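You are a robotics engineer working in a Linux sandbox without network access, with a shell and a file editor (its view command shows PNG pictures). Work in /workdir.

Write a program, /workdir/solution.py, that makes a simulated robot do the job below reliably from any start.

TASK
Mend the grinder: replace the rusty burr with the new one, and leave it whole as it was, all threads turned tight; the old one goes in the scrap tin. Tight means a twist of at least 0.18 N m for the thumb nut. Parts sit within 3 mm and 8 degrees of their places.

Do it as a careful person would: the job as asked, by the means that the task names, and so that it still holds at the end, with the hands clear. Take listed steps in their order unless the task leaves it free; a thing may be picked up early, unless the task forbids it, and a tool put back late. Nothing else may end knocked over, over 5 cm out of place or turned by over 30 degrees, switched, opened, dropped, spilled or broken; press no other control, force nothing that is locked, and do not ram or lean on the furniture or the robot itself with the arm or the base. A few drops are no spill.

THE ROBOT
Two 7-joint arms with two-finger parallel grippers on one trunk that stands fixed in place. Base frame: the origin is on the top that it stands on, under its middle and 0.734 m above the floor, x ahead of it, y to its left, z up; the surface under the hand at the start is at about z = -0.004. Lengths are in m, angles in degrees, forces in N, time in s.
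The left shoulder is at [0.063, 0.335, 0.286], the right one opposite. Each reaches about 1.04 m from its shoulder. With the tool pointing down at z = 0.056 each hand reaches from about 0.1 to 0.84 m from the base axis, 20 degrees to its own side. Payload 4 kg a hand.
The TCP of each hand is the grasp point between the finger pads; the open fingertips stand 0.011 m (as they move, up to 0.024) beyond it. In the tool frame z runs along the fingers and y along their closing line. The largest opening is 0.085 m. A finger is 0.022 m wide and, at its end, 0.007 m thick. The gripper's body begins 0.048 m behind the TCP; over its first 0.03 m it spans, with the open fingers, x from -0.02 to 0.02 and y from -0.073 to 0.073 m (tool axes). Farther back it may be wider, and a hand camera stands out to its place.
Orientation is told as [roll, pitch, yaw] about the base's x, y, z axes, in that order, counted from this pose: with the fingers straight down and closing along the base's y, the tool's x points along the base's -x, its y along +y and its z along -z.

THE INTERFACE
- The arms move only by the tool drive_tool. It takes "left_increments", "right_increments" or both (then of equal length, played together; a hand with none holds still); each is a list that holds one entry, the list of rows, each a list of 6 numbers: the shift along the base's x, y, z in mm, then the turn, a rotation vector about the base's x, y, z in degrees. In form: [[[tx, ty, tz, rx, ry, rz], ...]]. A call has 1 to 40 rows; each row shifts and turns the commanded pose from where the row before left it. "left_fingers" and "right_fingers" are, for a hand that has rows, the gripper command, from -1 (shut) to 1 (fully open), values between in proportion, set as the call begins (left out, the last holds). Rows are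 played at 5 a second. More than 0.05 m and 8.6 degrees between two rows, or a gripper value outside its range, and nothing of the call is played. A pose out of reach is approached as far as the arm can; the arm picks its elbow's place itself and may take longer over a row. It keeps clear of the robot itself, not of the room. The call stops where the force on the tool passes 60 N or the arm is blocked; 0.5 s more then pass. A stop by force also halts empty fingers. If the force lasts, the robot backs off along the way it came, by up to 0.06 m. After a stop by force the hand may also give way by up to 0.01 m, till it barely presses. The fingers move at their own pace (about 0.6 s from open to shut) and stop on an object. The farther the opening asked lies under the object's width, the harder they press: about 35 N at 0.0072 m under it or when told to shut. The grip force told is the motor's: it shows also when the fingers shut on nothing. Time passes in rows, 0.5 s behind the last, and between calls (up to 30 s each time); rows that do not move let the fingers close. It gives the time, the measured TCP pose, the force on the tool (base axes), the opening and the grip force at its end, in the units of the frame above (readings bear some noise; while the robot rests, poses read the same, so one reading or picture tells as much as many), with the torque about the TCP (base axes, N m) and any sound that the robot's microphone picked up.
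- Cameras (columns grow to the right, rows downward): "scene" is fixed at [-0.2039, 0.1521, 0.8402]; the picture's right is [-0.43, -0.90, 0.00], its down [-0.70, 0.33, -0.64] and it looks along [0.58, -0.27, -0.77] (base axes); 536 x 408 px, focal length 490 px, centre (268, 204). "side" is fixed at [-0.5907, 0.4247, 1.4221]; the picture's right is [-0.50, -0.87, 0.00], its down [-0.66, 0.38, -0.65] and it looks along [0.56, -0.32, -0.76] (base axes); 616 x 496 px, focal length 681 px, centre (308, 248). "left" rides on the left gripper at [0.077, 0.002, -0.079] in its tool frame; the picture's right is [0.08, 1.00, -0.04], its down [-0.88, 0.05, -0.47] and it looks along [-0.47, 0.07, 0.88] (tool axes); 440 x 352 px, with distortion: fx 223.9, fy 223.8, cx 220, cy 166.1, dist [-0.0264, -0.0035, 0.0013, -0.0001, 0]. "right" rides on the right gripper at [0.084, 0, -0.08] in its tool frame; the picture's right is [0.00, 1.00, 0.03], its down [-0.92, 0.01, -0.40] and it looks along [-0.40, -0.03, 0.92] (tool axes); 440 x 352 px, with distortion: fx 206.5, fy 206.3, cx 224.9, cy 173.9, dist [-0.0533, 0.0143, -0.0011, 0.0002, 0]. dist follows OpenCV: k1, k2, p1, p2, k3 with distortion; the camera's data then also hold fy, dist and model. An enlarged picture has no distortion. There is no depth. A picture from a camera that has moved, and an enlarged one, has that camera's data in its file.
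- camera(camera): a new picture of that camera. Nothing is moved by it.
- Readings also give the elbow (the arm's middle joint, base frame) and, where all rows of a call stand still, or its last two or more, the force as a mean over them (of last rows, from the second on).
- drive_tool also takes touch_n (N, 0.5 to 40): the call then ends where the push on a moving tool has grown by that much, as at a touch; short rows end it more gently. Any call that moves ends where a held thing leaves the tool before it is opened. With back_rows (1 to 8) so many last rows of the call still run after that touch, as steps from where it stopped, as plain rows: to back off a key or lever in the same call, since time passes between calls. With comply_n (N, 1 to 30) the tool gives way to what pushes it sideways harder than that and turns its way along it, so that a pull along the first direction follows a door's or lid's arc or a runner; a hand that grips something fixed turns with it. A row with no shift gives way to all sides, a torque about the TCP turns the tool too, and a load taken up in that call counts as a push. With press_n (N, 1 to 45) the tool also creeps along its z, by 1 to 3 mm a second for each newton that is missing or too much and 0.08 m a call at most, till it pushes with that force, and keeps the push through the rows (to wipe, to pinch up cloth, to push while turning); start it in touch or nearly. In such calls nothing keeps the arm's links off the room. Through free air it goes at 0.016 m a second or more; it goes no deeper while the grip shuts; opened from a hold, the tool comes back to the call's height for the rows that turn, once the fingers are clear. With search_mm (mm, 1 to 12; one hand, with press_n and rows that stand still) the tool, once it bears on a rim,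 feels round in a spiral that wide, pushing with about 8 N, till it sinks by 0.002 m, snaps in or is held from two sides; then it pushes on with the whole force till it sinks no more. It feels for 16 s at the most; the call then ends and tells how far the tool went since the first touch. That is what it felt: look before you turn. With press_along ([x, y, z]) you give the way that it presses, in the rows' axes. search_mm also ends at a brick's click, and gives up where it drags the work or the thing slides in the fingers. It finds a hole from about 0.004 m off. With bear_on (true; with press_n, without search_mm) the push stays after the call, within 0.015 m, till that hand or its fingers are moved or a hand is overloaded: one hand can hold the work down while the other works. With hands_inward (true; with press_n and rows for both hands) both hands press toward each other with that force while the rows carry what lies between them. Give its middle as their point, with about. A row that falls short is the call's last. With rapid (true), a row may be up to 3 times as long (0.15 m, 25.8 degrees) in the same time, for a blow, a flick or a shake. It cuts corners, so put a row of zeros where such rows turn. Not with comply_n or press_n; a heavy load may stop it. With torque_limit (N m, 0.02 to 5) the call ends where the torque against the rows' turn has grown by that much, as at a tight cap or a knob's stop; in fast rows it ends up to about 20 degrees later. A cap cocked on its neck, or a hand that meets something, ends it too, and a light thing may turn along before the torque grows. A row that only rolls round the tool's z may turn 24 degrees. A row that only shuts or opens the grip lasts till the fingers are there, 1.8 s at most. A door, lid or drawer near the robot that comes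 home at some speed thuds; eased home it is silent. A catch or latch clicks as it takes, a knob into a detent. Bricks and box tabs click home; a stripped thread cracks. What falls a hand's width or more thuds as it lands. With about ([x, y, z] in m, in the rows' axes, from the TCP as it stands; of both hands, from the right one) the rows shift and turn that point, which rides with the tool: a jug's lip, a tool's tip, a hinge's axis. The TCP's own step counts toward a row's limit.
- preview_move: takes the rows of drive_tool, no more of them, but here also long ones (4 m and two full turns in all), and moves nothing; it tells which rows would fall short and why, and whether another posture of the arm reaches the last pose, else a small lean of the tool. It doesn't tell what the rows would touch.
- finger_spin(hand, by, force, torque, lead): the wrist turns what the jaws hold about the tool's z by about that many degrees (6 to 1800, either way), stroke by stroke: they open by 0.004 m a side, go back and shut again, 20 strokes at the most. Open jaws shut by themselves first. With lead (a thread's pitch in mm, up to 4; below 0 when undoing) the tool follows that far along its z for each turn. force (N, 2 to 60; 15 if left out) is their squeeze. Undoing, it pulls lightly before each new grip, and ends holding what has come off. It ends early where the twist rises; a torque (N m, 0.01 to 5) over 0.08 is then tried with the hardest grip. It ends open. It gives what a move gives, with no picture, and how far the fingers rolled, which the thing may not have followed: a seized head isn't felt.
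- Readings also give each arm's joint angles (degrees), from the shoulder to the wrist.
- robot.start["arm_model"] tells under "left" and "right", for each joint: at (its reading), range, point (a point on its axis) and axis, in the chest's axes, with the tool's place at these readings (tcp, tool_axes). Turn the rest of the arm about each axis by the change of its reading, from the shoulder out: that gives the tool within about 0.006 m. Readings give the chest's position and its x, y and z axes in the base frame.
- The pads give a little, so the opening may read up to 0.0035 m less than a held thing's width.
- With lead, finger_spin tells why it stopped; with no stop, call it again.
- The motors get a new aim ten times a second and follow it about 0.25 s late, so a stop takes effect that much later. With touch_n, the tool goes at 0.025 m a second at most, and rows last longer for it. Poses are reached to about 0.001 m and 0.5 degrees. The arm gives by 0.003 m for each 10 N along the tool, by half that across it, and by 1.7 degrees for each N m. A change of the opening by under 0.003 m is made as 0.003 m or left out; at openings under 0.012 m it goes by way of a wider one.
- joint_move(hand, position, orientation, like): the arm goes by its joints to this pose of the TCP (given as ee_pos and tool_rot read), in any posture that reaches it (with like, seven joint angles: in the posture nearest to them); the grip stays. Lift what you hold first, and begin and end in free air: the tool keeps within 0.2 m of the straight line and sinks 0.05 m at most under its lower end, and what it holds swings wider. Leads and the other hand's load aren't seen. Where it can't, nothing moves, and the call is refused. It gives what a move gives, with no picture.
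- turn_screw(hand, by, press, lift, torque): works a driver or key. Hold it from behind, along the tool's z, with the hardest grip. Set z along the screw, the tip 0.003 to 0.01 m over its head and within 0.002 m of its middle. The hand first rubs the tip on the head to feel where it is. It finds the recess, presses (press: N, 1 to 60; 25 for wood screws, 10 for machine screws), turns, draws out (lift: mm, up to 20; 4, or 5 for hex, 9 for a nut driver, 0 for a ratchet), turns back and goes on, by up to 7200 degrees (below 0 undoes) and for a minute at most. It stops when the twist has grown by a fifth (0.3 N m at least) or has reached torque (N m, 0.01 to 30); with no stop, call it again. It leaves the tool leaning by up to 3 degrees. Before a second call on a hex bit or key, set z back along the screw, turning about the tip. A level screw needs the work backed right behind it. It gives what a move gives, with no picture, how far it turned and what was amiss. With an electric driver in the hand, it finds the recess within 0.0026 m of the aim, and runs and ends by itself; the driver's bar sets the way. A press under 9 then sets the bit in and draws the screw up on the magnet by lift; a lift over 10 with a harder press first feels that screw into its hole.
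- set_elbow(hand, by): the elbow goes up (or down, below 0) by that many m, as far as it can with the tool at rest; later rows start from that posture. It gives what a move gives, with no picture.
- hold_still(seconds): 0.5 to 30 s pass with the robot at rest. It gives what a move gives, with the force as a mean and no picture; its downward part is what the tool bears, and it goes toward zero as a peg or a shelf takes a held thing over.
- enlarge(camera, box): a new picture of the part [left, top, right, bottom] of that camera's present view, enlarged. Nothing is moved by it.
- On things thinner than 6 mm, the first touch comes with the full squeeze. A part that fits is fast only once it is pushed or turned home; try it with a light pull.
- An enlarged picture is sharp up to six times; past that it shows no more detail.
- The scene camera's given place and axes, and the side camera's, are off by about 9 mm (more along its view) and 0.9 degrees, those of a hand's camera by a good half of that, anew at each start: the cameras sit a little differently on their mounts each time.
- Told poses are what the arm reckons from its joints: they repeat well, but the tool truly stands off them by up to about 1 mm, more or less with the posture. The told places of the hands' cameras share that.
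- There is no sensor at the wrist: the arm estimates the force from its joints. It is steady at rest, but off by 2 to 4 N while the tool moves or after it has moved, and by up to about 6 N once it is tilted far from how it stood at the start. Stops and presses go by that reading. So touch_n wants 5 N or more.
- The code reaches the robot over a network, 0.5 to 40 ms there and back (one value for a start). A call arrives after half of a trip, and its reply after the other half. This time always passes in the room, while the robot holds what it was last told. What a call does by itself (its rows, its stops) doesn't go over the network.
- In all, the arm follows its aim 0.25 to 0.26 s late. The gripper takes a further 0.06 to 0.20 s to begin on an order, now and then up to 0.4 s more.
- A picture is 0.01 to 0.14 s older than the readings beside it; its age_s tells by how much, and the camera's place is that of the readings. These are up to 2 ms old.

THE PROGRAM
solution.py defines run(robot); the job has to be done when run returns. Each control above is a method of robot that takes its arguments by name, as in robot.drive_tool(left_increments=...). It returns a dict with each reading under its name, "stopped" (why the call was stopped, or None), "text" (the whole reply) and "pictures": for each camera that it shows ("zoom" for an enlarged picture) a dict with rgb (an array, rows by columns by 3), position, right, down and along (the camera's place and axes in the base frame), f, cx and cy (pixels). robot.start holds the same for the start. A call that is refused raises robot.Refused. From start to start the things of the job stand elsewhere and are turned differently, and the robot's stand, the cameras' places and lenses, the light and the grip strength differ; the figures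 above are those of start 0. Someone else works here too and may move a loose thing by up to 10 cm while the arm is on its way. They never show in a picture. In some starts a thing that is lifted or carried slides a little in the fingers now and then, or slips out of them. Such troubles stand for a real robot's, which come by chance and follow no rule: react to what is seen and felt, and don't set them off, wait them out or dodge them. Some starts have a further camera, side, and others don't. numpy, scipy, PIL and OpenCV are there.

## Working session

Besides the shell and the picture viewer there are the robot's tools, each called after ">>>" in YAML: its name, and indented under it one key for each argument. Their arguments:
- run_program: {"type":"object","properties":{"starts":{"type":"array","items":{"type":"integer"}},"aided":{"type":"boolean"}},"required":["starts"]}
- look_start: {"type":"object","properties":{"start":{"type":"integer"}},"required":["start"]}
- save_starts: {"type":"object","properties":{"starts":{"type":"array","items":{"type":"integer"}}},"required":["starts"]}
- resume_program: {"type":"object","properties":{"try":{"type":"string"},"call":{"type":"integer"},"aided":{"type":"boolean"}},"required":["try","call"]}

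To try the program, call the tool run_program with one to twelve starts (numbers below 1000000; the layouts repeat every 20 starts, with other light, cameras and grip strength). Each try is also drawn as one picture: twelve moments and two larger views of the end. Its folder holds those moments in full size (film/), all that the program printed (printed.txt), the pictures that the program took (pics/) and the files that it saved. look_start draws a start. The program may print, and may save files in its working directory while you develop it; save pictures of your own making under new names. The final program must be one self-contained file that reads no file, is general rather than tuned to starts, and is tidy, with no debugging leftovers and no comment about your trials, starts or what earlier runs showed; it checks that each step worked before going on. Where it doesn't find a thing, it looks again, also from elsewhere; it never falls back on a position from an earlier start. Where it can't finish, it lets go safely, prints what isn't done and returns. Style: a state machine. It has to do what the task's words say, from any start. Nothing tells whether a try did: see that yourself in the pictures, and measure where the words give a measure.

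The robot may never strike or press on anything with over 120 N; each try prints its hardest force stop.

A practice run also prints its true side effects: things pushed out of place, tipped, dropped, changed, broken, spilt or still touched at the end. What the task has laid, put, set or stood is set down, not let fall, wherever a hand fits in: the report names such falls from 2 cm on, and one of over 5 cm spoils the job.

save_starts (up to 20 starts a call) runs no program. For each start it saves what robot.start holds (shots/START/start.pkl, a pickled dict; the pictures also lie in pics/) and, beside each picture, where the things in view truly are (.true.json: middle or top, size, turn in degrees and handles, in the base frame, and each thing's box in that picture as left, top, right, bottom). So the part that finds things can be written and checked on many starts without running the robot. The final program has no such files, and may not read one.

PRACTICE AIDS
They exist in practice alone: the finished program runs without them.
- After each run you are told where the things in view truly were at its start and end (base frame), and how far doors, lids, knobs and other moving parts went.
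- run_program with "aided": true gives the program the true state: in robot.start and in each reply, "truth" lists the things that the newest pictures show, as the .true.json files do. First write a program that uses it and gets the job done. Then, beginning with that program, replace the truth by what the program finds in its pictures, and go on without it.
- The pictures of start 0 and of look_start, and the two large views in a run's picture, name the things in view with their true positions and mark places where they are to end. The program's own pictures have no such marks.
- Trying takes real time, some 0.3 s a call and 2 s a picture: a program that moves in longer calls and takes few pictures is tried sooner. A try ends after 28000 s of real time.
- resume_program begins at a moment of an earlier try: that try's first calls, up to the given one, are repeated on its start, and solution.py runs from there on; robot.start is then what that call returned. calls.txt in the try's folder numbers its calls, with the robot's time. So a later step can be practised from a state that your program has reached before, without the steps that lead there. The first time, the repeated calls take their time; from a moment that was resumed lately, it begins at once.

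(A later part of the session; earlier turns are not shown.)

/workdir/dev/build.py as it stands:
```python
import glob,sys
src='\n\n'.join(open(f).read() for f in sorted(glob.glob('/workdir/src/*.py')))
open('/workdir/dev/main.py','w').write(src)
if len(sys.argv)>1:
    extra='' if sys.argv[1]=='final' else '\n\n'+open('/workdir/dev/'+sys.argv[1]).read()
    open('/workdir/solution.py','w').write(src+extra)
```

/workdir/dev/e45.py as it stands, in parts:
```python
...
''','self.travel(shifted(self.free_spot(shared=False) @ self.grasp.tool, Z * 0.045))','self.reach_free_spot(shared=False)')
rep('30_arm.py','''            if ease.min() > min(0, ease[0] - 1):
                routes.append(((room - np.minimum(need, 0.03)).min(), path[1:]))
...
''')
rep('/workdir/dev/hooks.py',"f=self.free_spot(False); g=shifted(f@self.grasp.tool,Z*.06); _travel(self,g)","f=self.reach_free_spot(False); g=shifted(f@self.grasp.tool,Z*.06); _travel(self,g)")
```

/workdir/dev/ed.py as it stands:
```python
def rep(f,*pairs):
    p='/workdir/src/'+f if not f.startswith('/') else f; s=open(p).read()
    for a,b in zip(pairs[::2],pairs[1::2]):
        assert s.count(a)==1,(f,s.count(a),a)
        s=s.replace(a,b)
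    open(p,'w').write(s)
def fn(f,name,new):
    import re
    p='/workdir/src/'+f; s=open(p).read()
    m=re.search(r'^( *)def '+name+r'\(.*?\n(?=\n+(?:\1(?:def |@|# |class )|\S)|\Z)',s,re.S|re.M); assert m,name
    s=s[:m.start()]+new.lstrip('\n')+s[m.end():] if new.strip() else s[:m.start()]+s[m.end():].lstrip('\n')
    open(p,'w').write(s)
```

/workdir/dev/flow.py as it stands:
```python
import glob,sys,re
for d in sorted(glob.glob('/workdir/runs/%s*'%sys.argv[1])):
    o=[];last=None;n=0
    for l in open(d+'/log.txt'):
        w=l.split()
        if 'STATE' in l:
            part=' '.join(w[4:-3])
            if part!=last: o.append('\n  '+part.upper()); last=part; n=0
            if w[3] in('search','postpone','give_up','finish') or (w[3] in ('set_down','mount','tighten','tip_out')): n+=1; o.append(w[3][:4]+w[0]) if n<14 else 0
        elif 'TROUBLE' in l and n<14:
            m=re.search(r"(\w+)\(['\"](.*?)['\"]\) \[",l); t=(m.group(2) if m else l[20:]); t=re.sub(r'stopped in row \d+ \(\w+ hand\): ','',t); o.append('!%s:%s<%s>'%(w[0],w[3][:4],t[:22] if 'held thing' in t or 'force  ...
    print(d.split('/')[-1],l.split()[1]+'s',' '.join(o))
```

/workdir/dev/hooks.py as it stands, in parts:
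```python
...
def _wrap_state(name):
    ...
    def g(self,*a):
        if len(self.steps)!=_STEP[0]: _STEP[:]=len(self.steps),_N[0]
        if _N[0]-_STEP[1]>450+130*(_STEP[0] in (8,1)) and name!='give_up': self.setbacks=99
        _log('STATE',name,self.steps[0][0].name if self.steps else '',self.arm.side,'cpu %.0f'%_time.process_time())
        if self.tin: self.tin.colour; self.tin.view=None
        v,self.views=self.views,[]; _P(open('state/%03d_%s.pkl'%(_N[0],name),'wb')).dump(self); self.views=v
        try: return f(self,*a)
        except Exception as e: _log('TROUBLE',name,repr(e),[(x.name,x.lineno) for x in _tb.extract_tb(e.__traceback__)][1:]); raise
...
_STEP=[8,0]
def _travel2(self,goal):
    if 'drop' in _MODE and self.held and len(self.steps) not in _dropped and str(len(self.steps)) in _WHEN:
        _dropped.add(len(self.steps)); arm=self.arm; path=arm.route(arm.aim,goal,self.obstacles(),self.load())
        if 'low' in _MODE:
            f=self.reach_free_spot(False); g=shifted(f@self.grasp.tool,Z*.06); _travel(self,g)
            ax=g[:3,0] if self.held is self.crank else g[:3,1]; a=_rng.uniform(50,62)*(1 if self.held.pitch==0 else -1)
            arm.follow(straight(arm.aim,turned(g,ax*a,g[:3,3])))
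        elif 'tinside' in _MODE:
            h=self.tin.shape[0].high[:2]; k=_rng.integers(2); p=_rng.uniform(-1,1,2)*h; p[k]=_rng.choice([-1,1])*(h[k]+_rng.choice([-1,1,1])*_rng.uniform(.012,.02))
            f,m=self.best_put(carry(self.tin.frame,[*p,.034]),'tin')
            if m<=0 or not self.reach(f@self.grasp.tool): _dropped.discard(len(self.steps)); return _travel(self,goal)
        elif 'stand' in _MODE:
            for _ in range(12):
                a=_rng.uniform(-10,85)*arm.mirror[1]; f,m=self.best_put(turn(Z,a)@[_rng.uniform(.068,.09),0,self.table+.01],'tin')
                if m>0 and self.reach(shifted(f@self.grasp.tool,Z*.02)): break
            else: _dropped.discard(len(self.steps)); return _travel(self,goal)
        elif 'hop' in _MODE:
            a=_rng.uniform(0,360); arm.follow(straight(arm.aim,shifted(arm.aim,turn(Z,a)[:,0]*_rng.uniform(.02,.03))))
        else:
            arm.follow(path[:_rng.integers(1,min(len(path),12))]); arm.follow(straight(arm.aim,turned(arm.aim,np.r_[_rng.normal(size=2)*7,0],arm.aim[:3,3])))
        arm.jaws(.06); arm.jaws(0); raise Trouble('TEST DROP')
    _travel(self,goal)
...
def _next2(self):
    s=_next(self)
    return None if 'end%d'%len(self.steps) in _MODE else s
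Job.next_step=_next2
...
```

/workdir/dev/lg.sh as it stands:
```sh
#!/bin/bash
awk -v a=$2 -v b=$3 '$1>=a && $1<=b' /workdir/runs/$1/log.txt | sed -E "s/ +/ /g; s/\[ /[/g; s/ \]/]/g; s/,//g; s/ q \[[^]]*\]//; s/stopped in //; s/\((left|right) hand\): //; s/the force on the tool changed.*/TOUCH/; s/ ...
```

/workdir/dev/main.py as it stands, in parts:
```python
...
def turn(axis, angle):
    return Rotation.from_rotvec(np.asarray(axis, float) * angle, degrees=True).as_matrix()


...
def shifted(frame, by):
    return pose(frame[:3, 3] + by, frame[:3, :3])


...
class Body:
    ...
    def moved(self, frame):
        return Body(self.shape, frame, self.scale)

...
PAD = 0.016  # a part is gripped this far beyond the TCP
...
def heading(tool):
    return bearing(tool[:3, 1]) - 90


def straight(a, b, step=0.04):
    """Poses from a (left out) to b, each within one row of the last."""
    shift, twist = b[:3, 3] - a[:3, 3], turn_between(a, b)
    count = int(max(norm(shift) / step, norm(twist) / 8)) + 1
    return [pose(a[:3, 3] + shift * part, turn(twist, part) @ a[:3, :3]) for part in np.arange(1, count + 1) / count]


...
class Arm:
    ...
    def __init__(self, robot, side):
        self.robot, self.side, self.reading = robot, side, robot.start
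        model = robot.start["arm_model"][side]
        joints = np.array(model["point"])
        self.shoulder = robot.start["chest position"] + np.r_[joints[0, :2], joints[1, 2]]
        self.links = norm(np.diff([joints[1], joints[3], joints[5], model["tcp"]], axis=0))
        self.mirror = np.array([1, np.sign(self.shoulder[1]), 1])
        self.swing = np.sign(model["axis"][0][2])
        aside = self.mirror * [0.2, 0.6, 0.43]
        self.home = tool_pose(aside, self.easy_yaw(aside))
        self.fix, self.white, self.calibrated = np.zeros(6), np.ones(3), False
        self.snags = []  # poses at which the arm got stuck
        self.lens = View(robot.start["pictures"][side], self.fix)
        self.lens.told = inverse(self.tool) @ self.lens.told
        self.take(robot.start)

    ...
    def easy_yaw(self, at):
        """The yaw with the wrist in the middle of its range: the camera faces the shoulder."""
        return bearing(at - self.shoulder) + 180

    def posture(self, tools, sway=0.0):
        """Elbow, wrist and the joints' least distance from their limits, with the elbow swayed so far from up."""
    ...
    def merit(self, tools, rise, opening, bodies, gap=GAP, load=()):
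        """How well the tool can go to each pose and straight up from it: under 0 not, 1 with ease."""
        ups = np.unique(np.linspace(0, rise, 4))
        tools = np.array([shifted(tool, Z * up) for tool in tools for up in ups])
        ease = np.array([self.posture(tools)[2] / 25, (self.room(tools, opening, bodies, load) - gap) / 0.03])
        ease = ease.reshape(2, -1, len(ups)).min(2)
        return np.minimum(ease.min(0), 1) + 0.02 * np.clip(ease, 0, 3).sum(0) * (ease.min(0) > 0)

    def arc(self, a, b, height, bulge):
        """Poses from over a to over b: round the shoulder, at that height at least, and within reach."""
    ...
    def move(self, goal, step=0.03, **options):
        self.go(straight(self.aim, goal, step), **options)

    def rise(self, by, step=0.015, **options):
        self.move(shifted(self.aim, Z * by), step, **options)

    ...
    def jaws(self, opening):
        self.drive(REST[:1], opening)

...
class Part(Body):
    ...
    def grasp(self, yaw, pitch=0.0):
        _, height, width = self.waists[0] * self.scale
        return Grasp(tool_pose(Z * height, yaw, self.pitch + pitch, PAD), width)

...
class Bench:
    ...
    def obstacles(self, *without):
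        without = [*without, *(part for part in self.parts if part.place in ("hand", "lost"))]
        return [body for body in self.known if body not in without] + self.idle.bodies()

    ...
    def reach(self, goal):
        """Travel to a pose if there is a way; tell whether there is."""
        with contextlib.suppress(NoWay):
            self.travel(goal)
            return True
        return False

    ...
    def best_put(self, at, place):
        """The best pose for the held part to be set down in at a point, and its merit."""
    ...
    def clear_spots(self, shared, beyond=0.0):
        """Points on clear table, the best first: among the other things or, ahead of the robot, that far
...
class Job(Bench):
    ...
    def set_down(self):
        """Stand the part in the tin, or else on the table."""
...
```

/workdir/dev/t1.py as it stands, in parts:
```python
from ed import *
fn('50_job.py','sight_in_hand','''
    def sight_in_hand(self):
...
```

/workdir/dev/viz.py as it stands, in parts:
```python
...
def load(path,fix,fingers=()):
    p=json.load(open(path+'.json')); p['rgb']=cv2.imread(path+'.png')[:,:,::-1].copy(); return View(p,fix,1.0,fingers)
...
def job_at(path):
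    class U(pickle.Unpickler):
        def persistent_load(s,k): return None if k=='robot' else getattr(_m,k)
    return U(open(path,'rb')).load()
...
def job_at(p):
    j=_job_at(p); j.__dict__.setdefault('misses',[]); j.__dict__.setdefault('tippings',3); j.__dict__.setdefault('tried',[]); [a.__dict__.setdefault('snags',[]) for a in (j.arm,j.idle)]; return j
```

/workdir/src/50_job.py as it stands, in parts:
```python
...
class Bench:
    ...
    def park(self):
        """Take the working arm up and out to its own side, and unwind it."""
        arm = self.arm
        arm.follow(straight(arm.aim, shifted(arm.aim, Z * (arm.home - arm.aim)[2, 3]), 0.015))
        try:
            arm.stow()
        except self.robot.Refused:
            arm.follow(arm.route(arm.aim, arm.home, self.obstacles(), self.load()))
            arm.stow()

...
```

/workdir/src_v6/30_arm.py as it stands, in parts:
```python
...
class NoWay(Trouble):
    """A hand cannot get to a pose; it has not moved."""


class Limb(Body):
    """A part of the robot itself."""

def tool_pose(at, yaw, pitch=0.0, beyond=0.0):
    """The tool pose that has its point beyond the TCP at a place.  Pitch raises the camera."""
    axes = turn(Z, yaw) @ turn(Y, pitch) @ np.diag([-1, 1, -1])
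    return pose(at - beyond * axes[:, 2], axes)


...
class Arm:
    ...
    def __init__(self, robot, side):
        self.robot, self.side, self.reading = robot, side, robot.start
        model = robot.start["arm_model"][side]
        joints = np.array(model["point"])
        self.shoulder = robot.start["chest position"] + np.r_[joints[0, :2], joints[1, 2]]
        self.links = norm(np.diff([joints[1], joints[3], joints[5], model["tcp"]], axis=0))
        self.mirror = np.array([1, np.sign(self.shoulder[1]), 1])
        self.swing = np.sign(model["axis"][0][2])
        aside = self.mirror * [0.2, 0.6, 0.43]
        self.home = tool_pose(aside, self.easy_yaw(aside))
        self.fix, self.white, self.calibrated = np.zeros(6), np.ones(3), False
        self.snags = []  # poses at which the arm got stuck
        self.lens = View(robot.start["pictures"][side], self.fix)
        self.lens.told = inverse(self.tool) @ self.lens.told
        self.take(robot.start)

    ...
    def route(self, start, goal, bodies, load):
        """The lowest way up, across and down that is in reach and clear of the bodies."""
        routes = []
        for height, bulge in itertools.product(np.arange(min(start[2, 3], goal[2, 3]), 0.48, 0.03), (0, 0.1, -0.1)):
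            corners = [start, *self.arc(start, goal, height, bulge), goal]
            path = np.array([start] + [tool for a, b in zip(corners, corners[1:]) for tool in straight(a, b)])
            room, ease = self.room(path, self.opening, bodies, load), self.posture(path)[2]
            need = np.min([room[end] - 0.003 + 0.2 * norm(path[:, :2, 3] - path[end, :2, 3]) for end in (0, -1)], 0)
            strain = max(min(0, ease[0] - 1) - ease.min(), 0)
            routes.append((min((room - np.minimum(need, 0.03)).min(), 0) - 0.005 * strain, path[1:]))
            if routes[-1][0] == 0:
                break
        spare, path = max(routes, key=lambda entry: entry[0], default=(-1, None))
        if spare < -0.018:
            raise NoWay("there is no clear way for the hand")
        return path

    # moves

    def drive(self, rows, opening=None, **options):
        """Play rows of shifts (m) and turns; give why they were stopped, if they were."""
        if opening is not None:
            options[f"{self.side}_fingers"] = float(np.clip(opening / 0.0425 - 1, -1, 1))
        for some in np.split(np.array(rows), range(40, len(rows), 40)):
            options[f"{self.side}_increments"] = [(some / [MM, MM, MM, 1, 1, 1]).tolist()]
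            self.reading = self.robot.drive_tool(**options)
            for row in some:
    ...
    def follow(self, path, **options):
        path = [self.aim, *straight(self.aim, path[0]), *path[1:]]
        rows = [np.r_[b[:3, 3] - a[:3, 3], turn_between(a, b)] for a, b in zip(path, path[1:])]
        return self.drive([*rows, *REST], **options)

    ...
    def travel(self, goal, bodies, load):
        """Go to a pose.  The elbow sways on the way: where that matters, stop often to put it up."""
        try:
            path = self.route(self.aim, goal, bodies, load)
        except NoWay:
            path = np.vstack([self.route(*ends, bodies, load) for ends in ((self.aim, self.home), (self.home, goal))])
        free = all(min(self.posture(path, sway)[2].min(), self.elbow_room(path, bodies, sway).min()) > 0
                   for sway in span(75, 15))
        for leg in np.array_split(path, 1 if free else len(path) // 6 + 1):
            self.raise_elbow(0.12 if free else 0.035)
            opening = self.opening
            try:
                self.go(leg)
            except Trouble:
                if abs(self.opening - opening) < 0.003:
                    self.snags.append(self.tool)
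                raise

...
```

```bash
cd /workdir/dev; python build.py; cat > t_route.py <<'E'
from viz import *
j=job_at('/workdir/runs/040_start2055/state/352_set_down.pkl'); a=j.arm; B=j.obstacles(); L=j.load()
print('start room',a.room(a.aim[None],a.opening,B,L)*1000,'ease',a.posture(a.aim[None])[2], 'easy yaw',a.easy_yaw(a.aim[:3,3]),heading(a.aim))
F=[(j.best_put(s,'table')) for s in j.clear_spots(False)[:12]]
print([(f[:2,3].round(2).tolist(),round(float(m),2)) for f,m in F])
f,m=max(F,key=lambda e:e[1]); goal=shifted(f@j.grasp.tool,Z*.045)
for goal in (goal,a.home):
  print('goal',goal[:3,3],heading(goal))
  for height,bulge in itertools.product((0.06,0.15,0.3,0.42),(0,.1,-.1)):
    corners=[a.aim,*a.arc(a.aim,goal,height,bulge),goal]
    path=np.array([a.aim]+[t for p,q in zip(corners,corners[1:]) for t in straight(p,q)])
    room,ease=a.room(path,a.opening,B,L),a.posture(path)[2]
    print(height,bulge,'room %.0f at %s ease %.0f at %s'%(room.min()*1000,path[room.argmin(),:3,3],ease.min(),path[ease.argmin(),:3,3]))
E
python t_route.py
```

```text
start room [18.73] ease [19.75] easy yaw 56.90813316711025 14.57902751835573
[([0.31, -0.21], 0.69), ([0.3, -0.18], 0.74), ([0.31, -0.23], 0.64), ([0.1, -0.08], 0.02), ([0.06, -0.1], 0.16), ([0.06, -0.08], 0.05), ([0.32, -0.18], 0.5), ([0.26, -0.21], 0.53), ([0.26, -0.17], 0.33), ([0.33, -0.23], 0.4), ([0.34, -0.03], -0.44), ([0.34, -0.04], -0.46)]
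goal [ 0.31 -0.19  0.07] 72.76664763818079
0.06 0 room -91 at [-0.03 -0.01  0.07] ease 20 at [-0.08  0.11  0.06]
0.06 0.1 room -104 at [ 0.14 -0.22  0.07] ease 20 at [-0.08  0.11  0.06]
0.06 -0.1 room -81 at [0.01 0.05 0.07] ease 20 at [-0.08  0.11  0.06]
0.15 0 room -82 at [-0.05  0.01  0.15] ease 15 at [ 0.31 -0.19  0.15]
0.15 0.1 room -102 at [ 0.14 -0.22  0.15] ease 15 at [ 0.28 -0.2   0.15]
0.15 -0.1 room -83 at [-0.    0.06  0.15] ease 15 at [ 0.31 -0.19  0.15]
0.3 0 room -81 at [-0.06  0.03  0.3 ] ease -7 at [ 0.27 -0.18  0.3 ]
0.3 0.1 room -98 at [ 0.14 -0.22  0.3 ] ease -7 at [ 0.14 -0.22  0.3 ]
0.3 -0.1 room -87 at [-0.01  0.07  0.3 ] ease -7 at [ 0.3  -0.17  0.3 ]
0.42 0 room -83 at [-0.06  0.03  0.42] ease -18 at [ 0.15 -0.15  0.42]
0.42 0.1 room -85 at [-0.08 -0.02  0.42] ease -18 at [ 0.01 -0.15  0.42]
0.42 -0.1 room -79 at [-0.02  0.08  0.42] ease -18 at [ 0.23 -0.13  0.42]
goal [0.2  0.6  0.43] -117.44165793296797
0.06 0 room -85 at [0.   0.07 0.11] ease 18 at [0.2  0.6  0.43]
0.06 0.1 room -89 at [-0.02  0.05  0.1 ] ease 18 at [0.2  0.6  0.43]
0.06 -0.1 room -67 at [0.02 0.11 0.11] ease 12 at [0.12 0.15 0.16]
0.15 0 room -90 at [-0.01  0.08  0.18] ease 18 at [0.2  0.6  0.43]
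0.15 0.1 room -84 at [-0.02  0.05  0.18] ease 18 at [0.2  0.6  0.43]
0.15 -0.1 room -65 at [0.01 0.11 0.18] ease 18 at [0.2  0.6  0.43]
0.3 0 room -81 at [-0.02  0.08  0.31] ease 18 at [0.28 0.53 0.42]
0.3 0.1 room -85 at [-0.03  0.06  0.31] ease 15 at [0.41 0.17 0.37]
0.3 -0.1 room -61 at [-0.    0.11  0.31] ease 17 at [0.27 0.35 0.39]
0.42 0 room -70 at [-0.03  0.09  0.42] ease 2 at [-0.08  0.11  0.42]
0.42 0.1 room -87 at [-0.04  0.07  0.42] ease 2 at [0.13 0.   0.42]
0.42 -0.1 room -54 at [-0.01  0.11  0.42] ease 2 at [-0.08  0.11  0.42]
```

```bash
cd /workdir/dev; python - <<'E'
from ed import rep, fn
rep('30_arm.py','''        try:
            path = self.route(self.aim, goal, bodies, load)
        except NoWay:
            path = np.vstack([self.route(*ends, bodies, load) for ends in ((self.aim, self.home), (self.home, goal))])
''','''        path, self.origin = self.way_to(goal, bodies, load), self.aim
''','''        return path

    # moves
''','''        return path

    def way_to(self, goal, bodies, load):
        """A route to a pose: if need be, by way of home, or first back to where the last one began."""
        for stops in ([], [self.home], [self.origin], [self.origin, self.home]):
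            with contextlib.suppress(NoWay):
                return np.vstack([self.route(a, b, bodies, load) for a, b in zip([self.aim, *stops], [*stops, goal])])
        raise NoWay

    # moves
''','''            raise NoWay("there is no clear way for the hand")''','''            raise NoWay''','''    """A hand cannot get to a pose; it has not moved."""
''','''    """A hand cannot get to a pose; it has not moved."""

    def __str__(self):
        return "there is no clear way for the hand"
''','''        self.home = tool_pose(aside, self.easy_yaw(aside))''','''        self.home = self.origin = tool_pose(aside, self.easy_yaw(aside))''')
rep('50_job.py','arm.follow(arm.route(arm.aim, arm.home, self.obstacles(), self.load()))','arm.follow(arm.way_to(arm.home, self.obstacles(), self.load()))')
E
python build.py; ls ../runs/040_start2055/state | sort -n | grep -A3 -B1 "^34"| tr '\n' ' '; python - <<'E'
from viz import *
import time
j=job_at('/workdir/runs/040_start2055/state/352_set_down.pkl'); a=j.arm; B=j.obstacles(); L=j.load()
a.origin=job_at(sorted(glob.glob('/workdir/runs/040_start2055/state/34?_approach.pkl'))[-1]).arm.aim
print(a.origin[:3,3],heading(a.origin))
F=[(j.best_put(s,'table')) for s in j.clear_spots(False)[:40:4]]
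for f,m in F:
    if m>.25:
        t=time.time()
        try: r=len(a.way_to(shifted(f@j.grasp.tool,Z*.045),B,L))
        except NoWay as e: r=str(e)
        print(f[:2,3],round(m,2),r,round(time.time()-t,1))
E
```

```text
322_search.pkl 342_approach.pkl 348_grip.pkl 351_lift.pkl 352_recover.pkl 352_set_down.pkl [-0.13  0.1   0.07] -77.23275303356773
[ 0.31 -0.21] 0.69 there is no clear way for the hand 3.6
[ 0.26 -0.17] 0.33 there is no clear way for the hand 3.7
```

```bash
cd /workdir/dev; bash lg.sh 040_start2055 325 346 100 | grep -v " fit " | tail -16; python - <<'E'
from viz import *
import time
j=job_at('/workdir/runs/040_start2055/state/352_set_down.pkl'); a=j.arm; B=j.obstacles(); L=j.load()
a.origin=job_at('/workdir/runs/040_start2055/state/342_approach.pkl').arm.aim
def ok(p,q):
    try: return len(a.route(p,q,B,L))
    except NoWay: return None
print('aim-origin',ok(a.aim,a.origin),'origin-home',ok(a.origin,a.home))
F=[(j.best_put(s,'table')) for s in j.clear_spots(False)[:60:3]]
for f,m in F:
    if m>.25: print(f[:2,3],round(m,2),ok(a.home,shifted(f@j.grasp.tool,Z*.045)))
E
```

```text
325 562  l 14 [229. -21.6 235.8] [0.1 20.0 40.9] F [0.1 0.7 -0.2] Mz -0.01 w 85.1 0.1 
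327 568  l 24 [196.8 40.4 234.2] [-0.1 5.1 175.2] F [0.1 -0.5 1.2] Mz 0.02 w 85.1 0.0 
330 574  l 26 [197.5 40.4 293.2] [0.1 5.1 25.3] F [0.0 0.7 -0.2] Mz -0.06 w 85.1 0.1 
334 575  l 1 {f: 1.0} [197.5 40.4 293.2] [0.1 5.1 25.3] F [0.0 0.8 -0.2] Mz -0.06 w 85.1 0.1 
335 578  l 8 [175.9 47.9 457.6] [0.0 4.7 20.6] F [-0.3 0.4 -0.5] Mz -0.1 w 85.1 0.1 
336 580  l 8 [77.7 102.1 457.2] [-0.1 3.5 -7.3] F [0.2 -0.6 0.8] Mz -0.05 w 85.1 0.0 
337 582  l 7 [21.3 125.5 457.3] [-0.2 2.2 -30.6] F [0.2 -0.5 1.4] Mz -0.09 w 85.1 0.1 
338 584  l 7 [-42.8 116.9 457.6] [0.1 1.3 -53.8] F [1.0 0.4 0.9] Mz -0.08 w 85.1 0.0 
339 585  l 7 [-133.1 104.5 457.9] [-0.1 0.1 -77.3] F [1.0 -0.5 0.9] Mz 0.04 w 85.1 0.1 
340 587  l 7 [-132.8 104.7 263.2] [-0.1 0.1 -77.3] F [-0.8 0.4 0.5] Mz -0.11 w 85.1 0.0 
341 589  l 7 [-132. 104.9 68.1] [0.1 -0.2 -77.2] F [0.4 0.2 0.2] Mz 0.03 w 85.1 0.1 
342 589 STATE approach thumb nut left cpu 43
343 601  l 1 {f: -0.22} [-132. 104.7 68.2] [0.0 -0.2 -77.2] F [0.5 0.3 0.2] Mz 0.03 w 32.9 0.0 
344 603  l 7 [-116.5 106.3 71.4] [0.1 -7.7 -49.4] F [1.0 -0.3 0.7] Mz -0.06 w 32.9 0.1 
345 605  l 7 [-96. 110.4 74.7] [0.0 -17.5 -14.9] F [-0.7 0.9 0.5] Mz -0.1 w 32.9 0.1 
346 607  l 7 [-80.8 114.8 78.1] [-0.2 -25.2 13.1] F [1.1 -0.3 0.4] Mz -0.09 w 32.9 0.0 
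aim-origin 16 origin-home None
[ 0.31 -0.21] 0.69 49
[ 0.32 -0.18] 0.5 47
[ 0.33 -0.23] 0.4 None
```

```bash
cd /workdir/dev; python - <<'E'
from ed import rep, fn
rep('30_arm.py','''        path, self.origin = self.way_to(goal, bodies, load), self.aim
''','''        path, self.stops = self.way_to(goal, bodies, load), [self.aim, *self.stops[:2]]
''','''if need be, by way of home, or first back to where the last one began."""
        for stops in ([], [self.home], [self.origin], [self.origin, self.home]):
''','''if need be by way of home, or first back through the hand's last stops."""
        for stops in (self.stops[:count] + via for count in range(len(self.stops) + 1) for via in ([], [self.home])):
''','self.home = self.origin = tool_pose','self.home = tool_pose','''        self.snags = []  # poses at which the arm got stuck
''','''        self.stops, self.snags = [], []  # the poses that it last set out from, and those at which it got stuck
''')
E
python build.py; awk 'length>120' main.py; python - <<'E'
from viz import *
import time
j=job_at('/workdir/runs/040_start2055/state/352_set_down.pkl'); a=j.arm; B=j.obstacles(); L=j.load()
a.stops=[job_at('/workdir/runs/040_start2055/state/342_approach.pkl').arm.aim, tool_pose(np.array([.1975,.0404,.2932]),25.3,5)]
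F=[(j.best_put(s,'table')) for s in j.clear_spots(False)[:40:4]]
for f,m in F:
    if m>.25:
        t=time.time()
        try: r=len(a.way_to(shifted(f@j.grasp.tool,Z*.045),B,L))
        except NoWay as e: r=str(e)
        print(f[:2,3],round(m,2),r,round(time.time()-t,1))
E
python flow.py 040_start2041 | cut -c1-420 | head -8; grep -h "TROUBLE.*did not follow" ../runs/0{34,37,40}_*/log.txt | sed -E 's/.*TROUBLE//; s/[0-9]+//g; s/Trouble.*follow..//' | tr -d "(),'" | sort | uniq -c | sort -rn | head
```

```text
[ 0.31 -0.21] 0.69 75 4.0
[ 0.26 -0.17] 0.33 73 3.9
040_start2041 1757s 
  THUMB NUT set_124 !128:set_<TEST DROP> sear131 post237 
  CRANK set_257 
  THUMB NUT sear264 !310:sear<the hand did not follow> sear313 post441 
  HOPPER tip_452 set_459 
  THUMB NUT sear471 post603 
  RUSTY BURR set_626 
  THUMB NUT sear638 set_732 
      5  approach  [approach  _travel  travel  travel  go ]
      2  search  [search  _fl  find_loose  visit  reach  _travel  travel  travel  go ]
      1  search  [search  find_loose  visit  reach  _travel  travel  travel  go ]
      1  lift  [lift  rise  move  go ]
```

```bash
cd /workdir/dev; rm -rf ../runs/036_*/pics ../runs/034_*/pics ../runs/040_start2050/pics; echo "drop stand 8 end7" > mode.txt; python - <<'E'
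from ed import rep
rep('/workdir/dev/hooks.py','''        if _N[0]-_STEP[1]>450+130*(_STEP[0] in (8,1)) and name!='give_up': self.setbacks=99''','''        if (_N[0]-_STEP[1]>450+130*(_STEP[0] in (8,1)) or _N[0]>1300 or 'end7' in _MODE and _N[0]>420) and name!='give_up': self.setbacks=99''',
"""    return None if 'end%d'%len(self.steps) in _MODE else s""","""    return None if 'end%d'%len(self.steps) in _MODE and not self.missing else s""")
E
python build.py hooks.py
```

```text
(no output)
```

>>> run_program:
  starts: [2060,2061,2066,2071,2073,2075,2077,2079]
  aided: true

```text
start 2060: the program ran to its end; ended at 266 s after 141 calls; force stops 0; side effects: none; picture: runs/041_start2060/film.png
truly, at the start (base frame, m): grinder base middle [0.201, -0.014, 0.088], turned -57.0 degrees; burr middle [0.248, 0.098, 0.015], turned -84.0 degrees; brass hopper middle [0.201, -0.014, 0.118], turned -57.0 degrees; grinder crank middle [0.223, -0.048, 0.173], turned -57.0 degrees; thumb nut middle [0.201, -0.014, 0.178], turned -57.0 degrees; rusty burr middle [0.201, -0.014, 0.098], turned -57.0 degrees; scrap top [0.273, -0.336, 0.0], turned -83.0 degrees; grinder leaflet middle [0.467, -0.178, 0.129], turned -80.0 degrees; scrap tin middle [0.273, -0.336, 0.008], turned -83.0 degrees
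truly, at the end (base frame, m): grinder base middle [0.202, -0.015, 0.088], turned -57.0 degrees; burr middle [0.248, 0.098, 0.015], turned -84.0 degrees; brass hopper middle [0.202, -0.014, 0.118], turned -57.0 degrees; grinder crank middle [0.223, -0.049, 0.171], turned -57.0 degrees; thumb nut middle [0.121, 0.145, 0.005], turned 34.0 degrees; rusty burr middle [0.202, -0.015, 0.098], turned -57.0 degrees; scrap top [0.273, -0.336, 0.0], turned -83.0 degrees

start 2061: the program ran to its end; ended at 248 s after 132 calls; force stops 0; side effects: none; picture: runs/041_start2061/film.png
truly, at the start (base frame, m): grinder base middle [0.246, 0.026, 0.095], turned -131.0 degrees; burr middle [0.238, 0.226, 0.018], turned -54.0 degrees; brass hopper middle [0.246, 0.026, 0.127], turned -131.0 degrees; grinder crank middle [0.218, -0.006, 0.182], turned -131.0 degrees; thumb nut middle [0.246, 0.026, 0.191], turned -58.0 degrees; rusty burr middle [0.246, 0.026, 0.106], turned -131.0 degrees; scrap top [0.25, -0.194, 0.002], turned -60.0 degrees; grinder leaflet middle [0.52, 0.006, 0.131], turned -91.0 degrees; scrap tin middle [0.25, -0.194, 0.011], turned -60.0 degrees
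truly, at the end (base frame, m): grinder base middle [0.246, 0.026, 0.095], turned -131.0 degrees; burr middle [0.238, 0.226, 0.018], turned -54.0 degrees; brass hopper middle [0.247, 0.026, 0.127], turned -131.0 degrees; grinder crank middle [0.219, -0.006, 0.182], turned -131.0 degrees; thumb nut middle [0.106, 0.146, 0.007], turned 13.0 degrees; rusty burr middle [0.247, 0.026, 0.106], turned -131.0 degrees; scrap top [0.25, -0.194, 0.002], turned -60.0 degrees; scrap tin middle [0.25, -0.194, 0.011], turned -60.0 degrees; grinder leaflet middle [0.52, 0.006, 0.131], turned -91.0 degrees

start 2066: the program ran to its end; ended at 267 s after 141 calls; force stops 0; side effects: none; picture: runs/041_start2066/film.png
truly, at the start (base frame, m): grinder base middle [0.211, -0.025, 0.087], turned 63.0 degrees; burr middle [0.114, -0.172, 0.013], turned 104.0 degrees; brass hopper middle [0.211, -0.025, 0.118], turned 63.0 degrees; grinder crank middle [0.23, 0.011, 0.173], turned 63.0 degrees; thumb nut middle [0.211, -0.025, 0.178], turned 63.0 degrees; rusty burr middle [0.211, -0.025, 0.097], turned 63.0 degrees; scrap top [0.022, 0.195, -0.002], turned 63.0 degrees
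truly, at the end (base frame, m): grinder base middle [0.212, -0.026, 0.087], turned 63.0 degrees; burr middle [0.114, -0.172, 0.013], turned 104.0 degrees; brass hopper middle [0.212, -0.026, 0.118], turned 63.0 degrees; grinder crank middle [0.23, 0.011, 0.171], turned 63.0 degrees; thumb nut middle [0.151, 0.154, 0.003], turned 149.0 degrees; rusty burr middle [0.212, -0.025, 0.097], turned 63.0 degrees; scrap top [0.022, 0.195, -0.002], turned 63.0 degrees; scrap tin middle [0.022, 0.195, 0.006], turned 63.0 degrees; grinder leaflet middle [-0.199, 0.037, 0.126], turned 85.0 degrees

start 2071: the program ran to its end; ended at 238 s after 125 calls; force stops 0; side effects: none; picture: runs/041_start2071/film.png
truly, at the start (base frame, m): grinder base middle [0.235, -0.039, 0.094], turned -75.0 degrees; burr middle [0.179, 0.259, 0.017], turned -89.0 degrees; brass hopper middle [0.235, -0.039, 0.126], turned -75.0 degrees; grinder crank middle [0.246, -0.08, 0.18], turned -75.0 degrees; thumb nut middle [0.235, -0.039, 0.19], turned -87.0 degrees; rusty burr middle [0.235, -0.039, 0.104], turned -75.0 degrees; scrap top [0.165, -0.207, 0.001], turned -97.0 degrees; grinder leaflet middle [0.485, -0.001, 0.13], turned -109.0 degrees; scrap tin middle [0.165, -0.207, 0.01], turned -97.0 degrees
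truly, at the end (base frame, m): grinder base middle [0.235, -0.039, 0.094], turned -75.0 degrees; burr middle [0.179, 0.259, 0.017], turned -89.0 degrees; brass hopper middle [0.236, -0.039, 0.126], turned -75.0 degrees; grinder crank middle [0.246, -0.08, 0.18], turned -75.0 degrees; thumb nut middle [0.156, 0.121, 0.007], turned 113.0 degrees; rusty burr middle [0.236, -0.039, 0.104], turned -75.0 degrees; scrap top [0.165, -0.207, 0.001], turned -97.0 degrees; scrap tin middle [0.165, -0.207, 0.01], turned -97.0 degrees; grinder leaflet middle [0.485, -0.001, 0.13], turned -109.0 degrees

start 2073: the program ran to its end; ended at 254 s after 131 calls; force stops 0; side effects: none; picture: runs/041_start2073/film.png
truly, at the start (base frame, m): grinder base middle [0.263, 0.1, 0.091], turned -81.0 degrees; burr middle [0.187, 0.254, 0.016], turned -102.0 degrees; brass hopper middle [0.263, 0.1, 0.122], turned -81.0 degrees; grinder crank middle [0.27, 0.06, 0.177], turned -81.0 degrees; thumb nut middle [0.263, 0.1, 0.183], turned 84.0 degrees; rusty burr middle [0.263, 0.1, 0.101], turned -81.0 degrees; scrap top [0.213, -0.169, 0.001], turned -80.0 degrees; grinder leaflet middle [0.519, 0.039, 0.129], turned -93.0 degrees; scrap tin middle [0.213, -0.169, 0.009], turned -80.0 degrees
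truly, at the end (base frame, m): grinder base middle [0.264, 0.1, 0.091], turned -81.0 degrees; burr middle [0.187, 0.254, 0.016], turned -102.0 degrees; brass hopper middle [0.264, 0.1, 0.122], turned -81.0 degrees; grinder crank middle [0.27, 0.059, 0.175], turned -81.0 degrees; thumb nut middle [0.084, 0.141, 0.006], turned 107.0 degrees; rusty burr middle [0.264, 0.1, 0.101], turned -81.0 degrees; scrap top [0.213, -0.169, 0.001], turned -80.0 degrees; scrap tin middle [0.213, -0.169, 0.009], turned -80.0 degrees; grinder leaflet middle [0.519, 0.039, 0.129], turned -93.0 degrees

start 2075: the program ran to its end; ended at 272 s after 147 calls; force stops 0; side effects: none; picture: runs/041_start2075/film.png
truly, at the start (base frame, m): grinder base middle [0.229, -0.022, 0.086], turned -90.0 degrees; burr middle [0.186, 0.217, 0.013], turned -97.0 degrees; brass hopper middle [0.229, -0.022, 0.116], turned -90.0 degrees; grinder crank middle [0.229, -0.061, 0.17], turned -90.0 degrees; thumb nut middle [0.229, -0.022, 0.175], turned -90.0 degrees; rusty burr middle [0.229, -0.022, 0.096], turned -90.0 degrees; scrap top [0.168, -0.199, -0.002], turned -105.0 degrees; grinder leaflet middle [0.47, 0.069, 0.127], turned -97.0 degrees; scrap tin middle [0.168, -0.199, 0.007], turned -105.0 degrees
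truly, at the end (base frame, m): grinder base middle [0.229, -0.022, 0.086], turned -90.0 degrees; burr middle [0.186, 0.217, 0.013], turned -97.0 degrees; brass hopper middle [0.229, -0.022, 0.116], turned -90.0 degrees; grinder crank middle [0.229, -0.062, 0.168], turned -90.0 degrees; thumb nut middle [0.088, 0.138, 0.003], turned 174.0 degrees; rusty burr middle [0.229, -0.022, 0.096], turned -90.0 degrees; scrap top [0.168, -0.199, -0.002], turned -105.0 degrees; scrap tin middle [0.168, -0.199, 0.007], turned -105.0 degrees; grinder leaflet middle [0.47, 0.069, 0.127], turned -97.0 degrees

start 2077: the program ran to its end; ended at 236 s after 125 calls; force stops 0; side effects: none; picture: runs/041_start2077/film.png
truly, at the start (base frame, m): grinder base middle [0.21, -0.077, 0.093], turned -97.0 degrees; burr middle [0.207, 0.181, 0.016], turned -76.0 degrees; brass hopper middle [0.21, -0.077, 0.125], turned -97.0 degrees; grinder crank middle [0.205, -0.119, 0.18], turned -97.0 degrees; thumb nut middle [0.21, -0.077, 0.189], turned -22.0 degrees; rusty burr middle [0.21, -0.077, 0.104], turned -97.0 degrees; scrap top [0.205, -0.25, 0.001], turned -78.0 degrees; grinder leaflet middle [0.427, 0.031, 0.129], turned -99.0 degrees; scrap tin middle [0.205, -0.25, 0.01], turned -78.0 degrees
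truly, at the end (base frame, m): grinder base middle [0.21, -0.077, 0.093], turned -97.0 degrees; burr middle [0.207, 0.181, 0.016], turned -76.0 degrees; brass hopper middle [0.21, -0.077, 0.125], turned -97.0 degrees; grinder crank middle [0.205, -0.119, 0.18], turned -97.0 degrees; thumb nut middle [0.069, 0.143, 0.006], turned 53.0 degrees; rusty burr middle [0.21, -0.077, 0.104], turned -97.0 degrees; scrap top [0.205, -0.25, 0.001], turned -78.0 degrees; grinder leaflet middle [0.427, 0.031, 0.129], turned -99.0 degrees; scrap tin middle [0.205, -0.25, 0.01], turned -78.0 degrees

start 2079: the program ran to its end; ended at 260 s after 140 calls; force stops 0; side effects: none; picture: runs/041_start2079/film.png
truly, at the start (base frame, m): grinder base middle [0.204, -0.018, 0.091], turned -48.0 degrees; burr middle [0.18, 0.234, 0.015], turned -104.0 degrees; brass hopper middle [0.204, -0.018, 0.122], turned -48.0 degrees; grinder crank middle [0.231, -0.049, 0.179], turned -48.0 degrees; thumb nut middle [0.204, -0.018, 0.184], turned -48.0 degrees; rusty burr middle [0.204, -0.018, 0.101], turned -48.0 degrees; scrap top [0.166, -0.192, 0.0], turned -88.0 degrees; grinder leaflet middle [0.423, -0.035, 0.128], turned -91.0 degrees; scrap tin middle [0.166, -0.192, 0.01], turned -88.0 degrees
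truly, at the end (base frame, m): grinder base middle [0.204, -0.019, 0.091], turned -48.0 degrees; burr middle [0.18, 0.234, 0.015], turned -104.0 degrees; brass hopper middle [0.204, -0.018, 0.122], turned -48.0 degrees; grinder crank middle [0.232, -0.05, 0.177], turned -47.0 degrees; thumb nut middle [0.084, 0.141, 0.005], turned -93.0 degrees; rusty burr middle [0.204, -0.018, 0.101], turned -48.0 degrees; scrap top [0.166, -0.192, 0.0], turned -88.0 degrees; scrap tin middle [0.166, -0.192, 0.01], turned -88.0 degrees; grinder leaflet middle [0.423, -0.035, 0.128], turned -91.0 degrees
```

```bash
cd /workdir/dev; python - <<'E'
from ed import rep
rep('/workdir/dev/hooks.py','''f,m=self.best_put(turn(Z,a)@[_rng.uniform(.068,.09),0,self.table+.01],'tin')
                if m>0 and self.reach(shifted(f@self.grasp.tool,Z*.02)): break
''','''at=turn(Z,a)@[_rng.uniform(.068,.085),0,self.table+.026]
                T=[tool_pose(at,y,p,PAD) for y in range(0,360,15) for p in (-30,20,35)]; m=arm.merit(T,.03,.045,self.obstacles())
                if m.max()>0 and self.reach(shifted(T[m.argmax()],Z*.03)): arm.move(T[m.argmax()]); break
''','''        arm.jaws(.06); arm.jaws(0); raise''','''        if 'stand' in _MODE: arm.jaws(.045); arm.rise(.03)
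        else: arm.jaws(.06)
        arm.jaws(0); raise''')
from viz import *
for r in ('2060','2077','2075'):
    j=job_at(glob.glob('/workdir/runs/041_start%s/state/*set_down.pkl'%r)[0]); arm=j.arm; out=[]
    for a in (-10,10,30,50,80):
        at=turn(Z,a*arm.mirror[1])@[.076,0,j.table+.026]; T=[tool_pose(at,y,p,PAD) for y in range(0,360,15) for p in (-30,20,35)]; out.append(round(float(arm.merit(T,.03,.045,j.obstacles()).max()),2))
    print(r,arm.side,out)
E
rm -rf ../runs/041_*/pics; python build.py hooks.py
```

```text
2060 right [-0.35, -0.47, -0.37, -0.25, -0.35]
2077 right [0.19, -0.26, -0.4, -0.47, -0.35]
2075 right [0.2, -0.21, -0.28, -0.25, -0.35]
```

```bash
cd /workdir/dev; python - <<'E'
from ed import rep
rep('/workdir/dev/hooks.py','_rng.uniform(-10,85)*arm.mirror[1]','_rng.uniform(-85,30)*arm.mirror[1]','for _ in range(12):','for _ in range(30):')
from viz import *
for r in ('2060','2061','2071','2073','2077','2075','2079','2066'):
    j=job_at(glob.glob('/workdir/runs/041_start%s/state/*set_down.pkl'%r)[0]); arm=j.arm; out=[]
    for a in (-10,-30,-50,-80):
        at=turn(Z,a*arm.mirror[1])@[.076,0,j.table+.026]; T=[tool_pose(at,y,p,PAD) for y in range(0,360,15) for p in (-30,20,35)]; m=arm.merit(T,.03,.045,j.obstacles())
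        try: w=m.max()>0 and len(arm.way_to(shifted(T[m.argmax()],Z*.03),j.obstacles(),j.load()))
        except NoWay: w=None
        out.append((round(float(m.max()),2),int(w or 0)))
    print(r,arm.side,out)
E
python build.py hooks.py
```

```text
2060 right [(-0.35, 0), (0.1, 14), (0.36, 23), (0.21, 19)]
2061 right [(0.08, 44), (0.29, 14), (0.36, 22), (0.21, 19)]
2071 right [(0.2, 16), (0.32, 13), (0.36, 25), (0.21, 20)]
2073 right [(0.05, 38), (0.29, 14), (0.36, 24), (0.21, 20)]
2077 right [(0.19, 13), (0.36, 14), (0.36, 25), (0.2, 20)]
2075 right [(0.2, 24), (0.35, 13), (0.36, 24), (0.21, 20)]
2079 right [(-0.23, 0), (0.29, 14), (0.36, 19), (0.21, 19)]
2066 right [(-0.04, 0), (0.35, 14), (0.36, 22), (0.21, 20)]
```

>>> run_program:
  starts: [2060,2061,2071,2073,2075,2077]
  aided: true

```text
start 2060: the program ran to its end; ended at 282 s after 157 calls; force stops 0; side effects: none; picture: runs/042_start2060/film.png
truly, at the start (base frame, m): grinder base middle [0.201, -0.014, 0.088], turned -57.0 degrees; burr middle [0.248, 0.098, 0.015], turned -84.0 degrees; brass hopper middle [0.201, -0.014, 0.118], turned -57.0 degrees; grinder crank middle [0.223, -0.048, 0.173], turned -57.0 degrees; thumb nut middle [0.201, -0.014, 0.178], turned -57.0 degrees; rusty burr middle [0.201, -0.014, 0.098], turned -57.0 degrees; scrap top [0.273, -0.336, 0.0], turned -83.0 degrees; grinder leaflet middle [0.467, -0.178, 0.129], turned -80.0 degrees; scrap tin middle [0.273, -0.336, 0.008], turned -83.0 degrees
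truly, at the end (base frame, m): grinder base middle [0.202, -0.014, 0.088], turned -57.0 degrees; burr middle [0.248, 0.098, 0.015], turned -84.0 degrees; brass hopper middle [0.202, -0.014, 0.118], turned -57.0 degrees; grinder crank middle [0.223, -0.048, 0.171], turned -57.0 degrees; thumb nut middle [0.031, 0.061, 0.005], turned -81.0 degrees; rusty burr middle [0.202, -0.014, 0.098], turned -57.0 degrees; scrap top [0.273, -0.336, 0.0], turned -83.0 degrees

start 2061: the program ran to its end; ended at 270 s after 150 calls; force stops 0; side effects: none; picture: runs/042_start2061/film.png
truly, at the start (base frame, m): grinder base middle [0.246, 0.026, 0.095], turned -131.0 degrees; burr middle [0.238, 0.226, 0.018], turned -54.0 degrees; brass hopper middle [0.246, 0.026, 0.127], turned -131.0 degrees; grinder crank middle [0.218, -0.006, 0.182], turned -131.0 degrees; thumb nut middle [0.246, 0.026, 0.191], turned -58.0 degrees; rusty burr middle [0.246, 0.026, 0.106], turned -131.0 degrees; scrap top [0.25, -0.194, 0.002], turned -60.0 degrees; grinder leaflet middle [0.52, 0.006, 0.131], turned -91.0 degrees; scrap tin middle [0.25, -0.194, 0.011], turned -60.0 degrees
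truly, at the end (base frame, m): grinder base middle [0.246, 0.026, 0.095], turned -131.0 degrees; burr middle [0.238, 0.226, 0.018], turned -54.0 degrees; brass hopper middle [0.246, 0.026, 0.127], turned -131.0 degrees; grinder crank middle [0.219, -0.006, 0.182], turned -131.0 degrees; thumb nut middle [0.017, 0.057, 0.007], turned -112.0 degrees; rusty burr middle [0.246, 0.026, 0.106], turned -131.0 degrees; scrap top [0.25, -0.194, 0.002], turned -60.0 degrees; scrap tin middle [0.25, -0.194, 0.011], turned -60.0 degrees

start 2071: the program ran to its end; ended at 251 s after 140 calls; force stops 0; side effects: none; picture: runs/042_start2071/film.png
truly, at the start (base frame, m): grinder base middle [0.235, -0.039, 0.094], turned -75.0 degrees; burr middle [0.179, 0.259, 0.017], turned -89.0 degrees; brass hopper middle [0.235, -0.039, 0.126], turned -75.0 degrees; grinder crank middle [0.246, -0.08, 0.18], turned -75.0 degrees; thumb nut middle [0.235, -0.039, 0.19], turned -87.0 degrees; rusty burr middle [0.235, -0.039, 0.104], turned -75.0 degrees; scrap top [0.165, -0.207, 0.001], turned -97.0 degrees; grinder leaflet middle [0.485, -0.001, 0.13], turned -109.0 degrees; scrap tin middle [0.165, -0.207, 0.01], turned -97.0 degrees
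truly, at the end (base frame, m): grinder base middle [0.235, -0.039, 0.094], turned -75.0 degrees; burr middle [0.179, 0.259, 0.017], turned -89.0 degrees; brass hopper middle [0.235, -0.039, 0.126], turned -75.0 degrees; grinder crank middle [0.246, -0.08, 0.18], turned -75.0 degrees; thumb nut middle [0.025, 0.063, 0.007], turned -174.0 degrees; rusty burr middle [0.235, -0.039, 0.104], turned -75.0 degrees; scrap top [0.165, -0.207, 0.001], turned -97.0 degrees; scrap tin middle [0.165, -0.207, 0.01], turned -97.0 degrees

start 2073: the program ran to its end; ended at 268 s after 149 calls; force stops 0; side effects: none; picture: runs/042_start2073/film.png
truly, at the start (base frame, m): grinder base middle [0.263, 0.1, 0.091], turned -81.0 degrees; burr middle [0.187, 0.254, 0.016], turned -102.0 degrees; brass hopper middle [0.263, 0.1, 0.122], turned -81.0 degrees; grinder crank middle [0.27, 0.06, 0.177], turned -81.0 degrees; thumb nut middle [0.263, 0.1, 0.183], turned 84.0 degrees; rusty burr middle [0.263, 0.1, 0.101], turned -81.0 degrees; scrap top [0.213, -0.169, 0.001], turned -80.0 degrees; grinder leaflet middle [0.519, 0.039, 0.129], turned -93.0 degrees; scrap tin middle [0.213, -0.169, 0.009], turned -80.0 degrees
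truly, at the end (base frame, m): grinder base middle [0.264, 0.1, 0.091], turned -81.0 degrees; burr middle [0.187, 0.254, 0.016], turned -102.0 degrees; brass hopper middle [0.264, 0.1, 0.122], turned -81.0 degrees; grinder crank middle [0.27, 0.059, 0.175], turned -81.0 degrees; thumb nut middle [0.062, -0.014, 0.006], turned -65.0 degrees; rusty burr middle [0.264, 0.1, 0.101], turned -81.0 degrees; scrap top [0.213, -0.169, 0.001], turned -80.0 degrees; scrap tin middle [0.213, -0.169, 0.009], turned -80.0 degrees; grinder leaflet middle [0.519, 0.039, 0.129], turned -93.0 degrees

start 2075: the program ran to its end; ended at 292 s after 163 calls; force stops 0; side effects: none; picture: runs/042_start2075/film.png
truly, at the start (base frame, m): grinder base middle [0.229, -0.022, 0.086], turned -90.0 degrees; burr middle [0.186, 0.217, 0.013], turned -97.0 degrees; brass hopper middle [0.229, -0.022, 0.116], turned -90.0 degrees; grinder crank middle [0.229, -0.061, 0.17], turned -90.0 degrees; thumb nut middle [0.229, -0.022, 0.175], turned -90.0 degrees; rusty burr middle [0.229, -0.022, 0.096], turned -90.0 degrees; scrap top [0.168, -0.199, -0.002], turned -105.0 degrees; grinder leaflet middle [0.47, 0.069, 0.127], turned -97.0 degrees; scrap tin middle [0.168, -0.199, 0.007], turned -105.0 degrees
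truly, at the end (base frame, m): grinder base middle [0.229, -0.022, 0.086], turned -90.0 degrees; burr middle [0.186, 0.217, 0.013], turned -97.0 degrees; brass hopper middle [0.229, -0.022, 0.116], turned -90.0 degrees; grinder crank middle [0.229, -0.062, 0.168], turned -90.0 degrees; thumb nut middle [0.046, 0.039, 0.003], turned 83.0 degrees; rusty burr middle [0.229, -0.022, 0.096], turned -90.0 degrees; scrap top [0.168, -0.199, -0.002], turned -105.0 degrees; scrap tin middle [0.168, -0.199, 0.007], turned -105.0 degrees; grinder leaflet middle [0.47, 0.069, 0.127], turned -97.0 degrees

start 2077: the program ran to its end; ended at 269 s after 149 calls; force stops 0; side effects: none; picture: runs/042_start2077/film.png
truly, at the start (base frame, m): grinder base middle [0.21, -0.077, 0.093], turned -97.0 degrees; burr middle [0.207, 0.181, 0.016], turned -76.0 degrees; brass hopper middle [0.21, -0.077, 0.125], turned -97.0 degrees; grinder crank middle [0.205, -0.119, 0.18], turned -97.0 degrees; thumb nut middle [0.21, -0.077, 0.189], turned -22.0 degrees; rusty burr middle [0.21, -0.077, 0.104], turned -97.0 degrees; scrap top [0.205, -0.25, 0.001], turned -78.0 degrees; grinder leaflet middle [0.427, 0.031, 0.129], turned -99.0 degrees; scrap tin middle [0.205, -0.25, 0.01], turned -78.0 degrees
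truly, at the end (base frame, m): grinder base middle [0.211, -0.076, 0.093], turned -97.0 degrees; burr middle [0.207, 0.181, 0.016], turned -76.0 degrees; brass hopper middle [0.211, -0.076, 0.125], turned -97.0 degrees; grinder crank middle [0.205, -0.118, 0.18], turned -97.0 degrees; thumb nut middle [0.04, 0.055, 0.006], turned -78.0 degrees; rusty burr middle [0.211, -0.076, 0.104], turned -97.0 degrees; scrap top [0.205, -0.25, 0.001], turned -78.0 degrees; grinder leaflet middle [0.427, 0.031, 0.129], turned -99.0 degrees; scrap tin middle [0.205, -0.25, 0.01], turned -78.0 degrees
```

```bash
cd /workdir/dev; python flow.py 042 | cut -c1-400; for d in ../runs/042_*; do echo $(basename $d) $(grep -A400 "TEST DROP" $d/log.txt | grep -m1 "fit sight thumb" | tr -s ' ' | cut -c1-120); done
```

```text
042_start2060 282s 
  THUMB NUT set_134 !142:set_<TEST DROP> sear145
042_start2061 270s 
  THUMB NUT set_123 !132:set_<TEST DROP> sear135
042_start2071 251s 
  THUMB NUT set_113 !122:set_<TEST DROP> sear125
042_start2073 268s 
  THUMB NUT set_124 !129:set_<TEST DROP> sear132
042_start2075 292s 
  THUMB NUT set_140 !147:set_<TEST DROP> sear150
042_start2077 269s 
  THUMB NUT set_125 !134:set_<TEST DROP> sear137
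042_start2060
042_start2061
042_start2071
042_start2073
042_start2075
042_start2077
```

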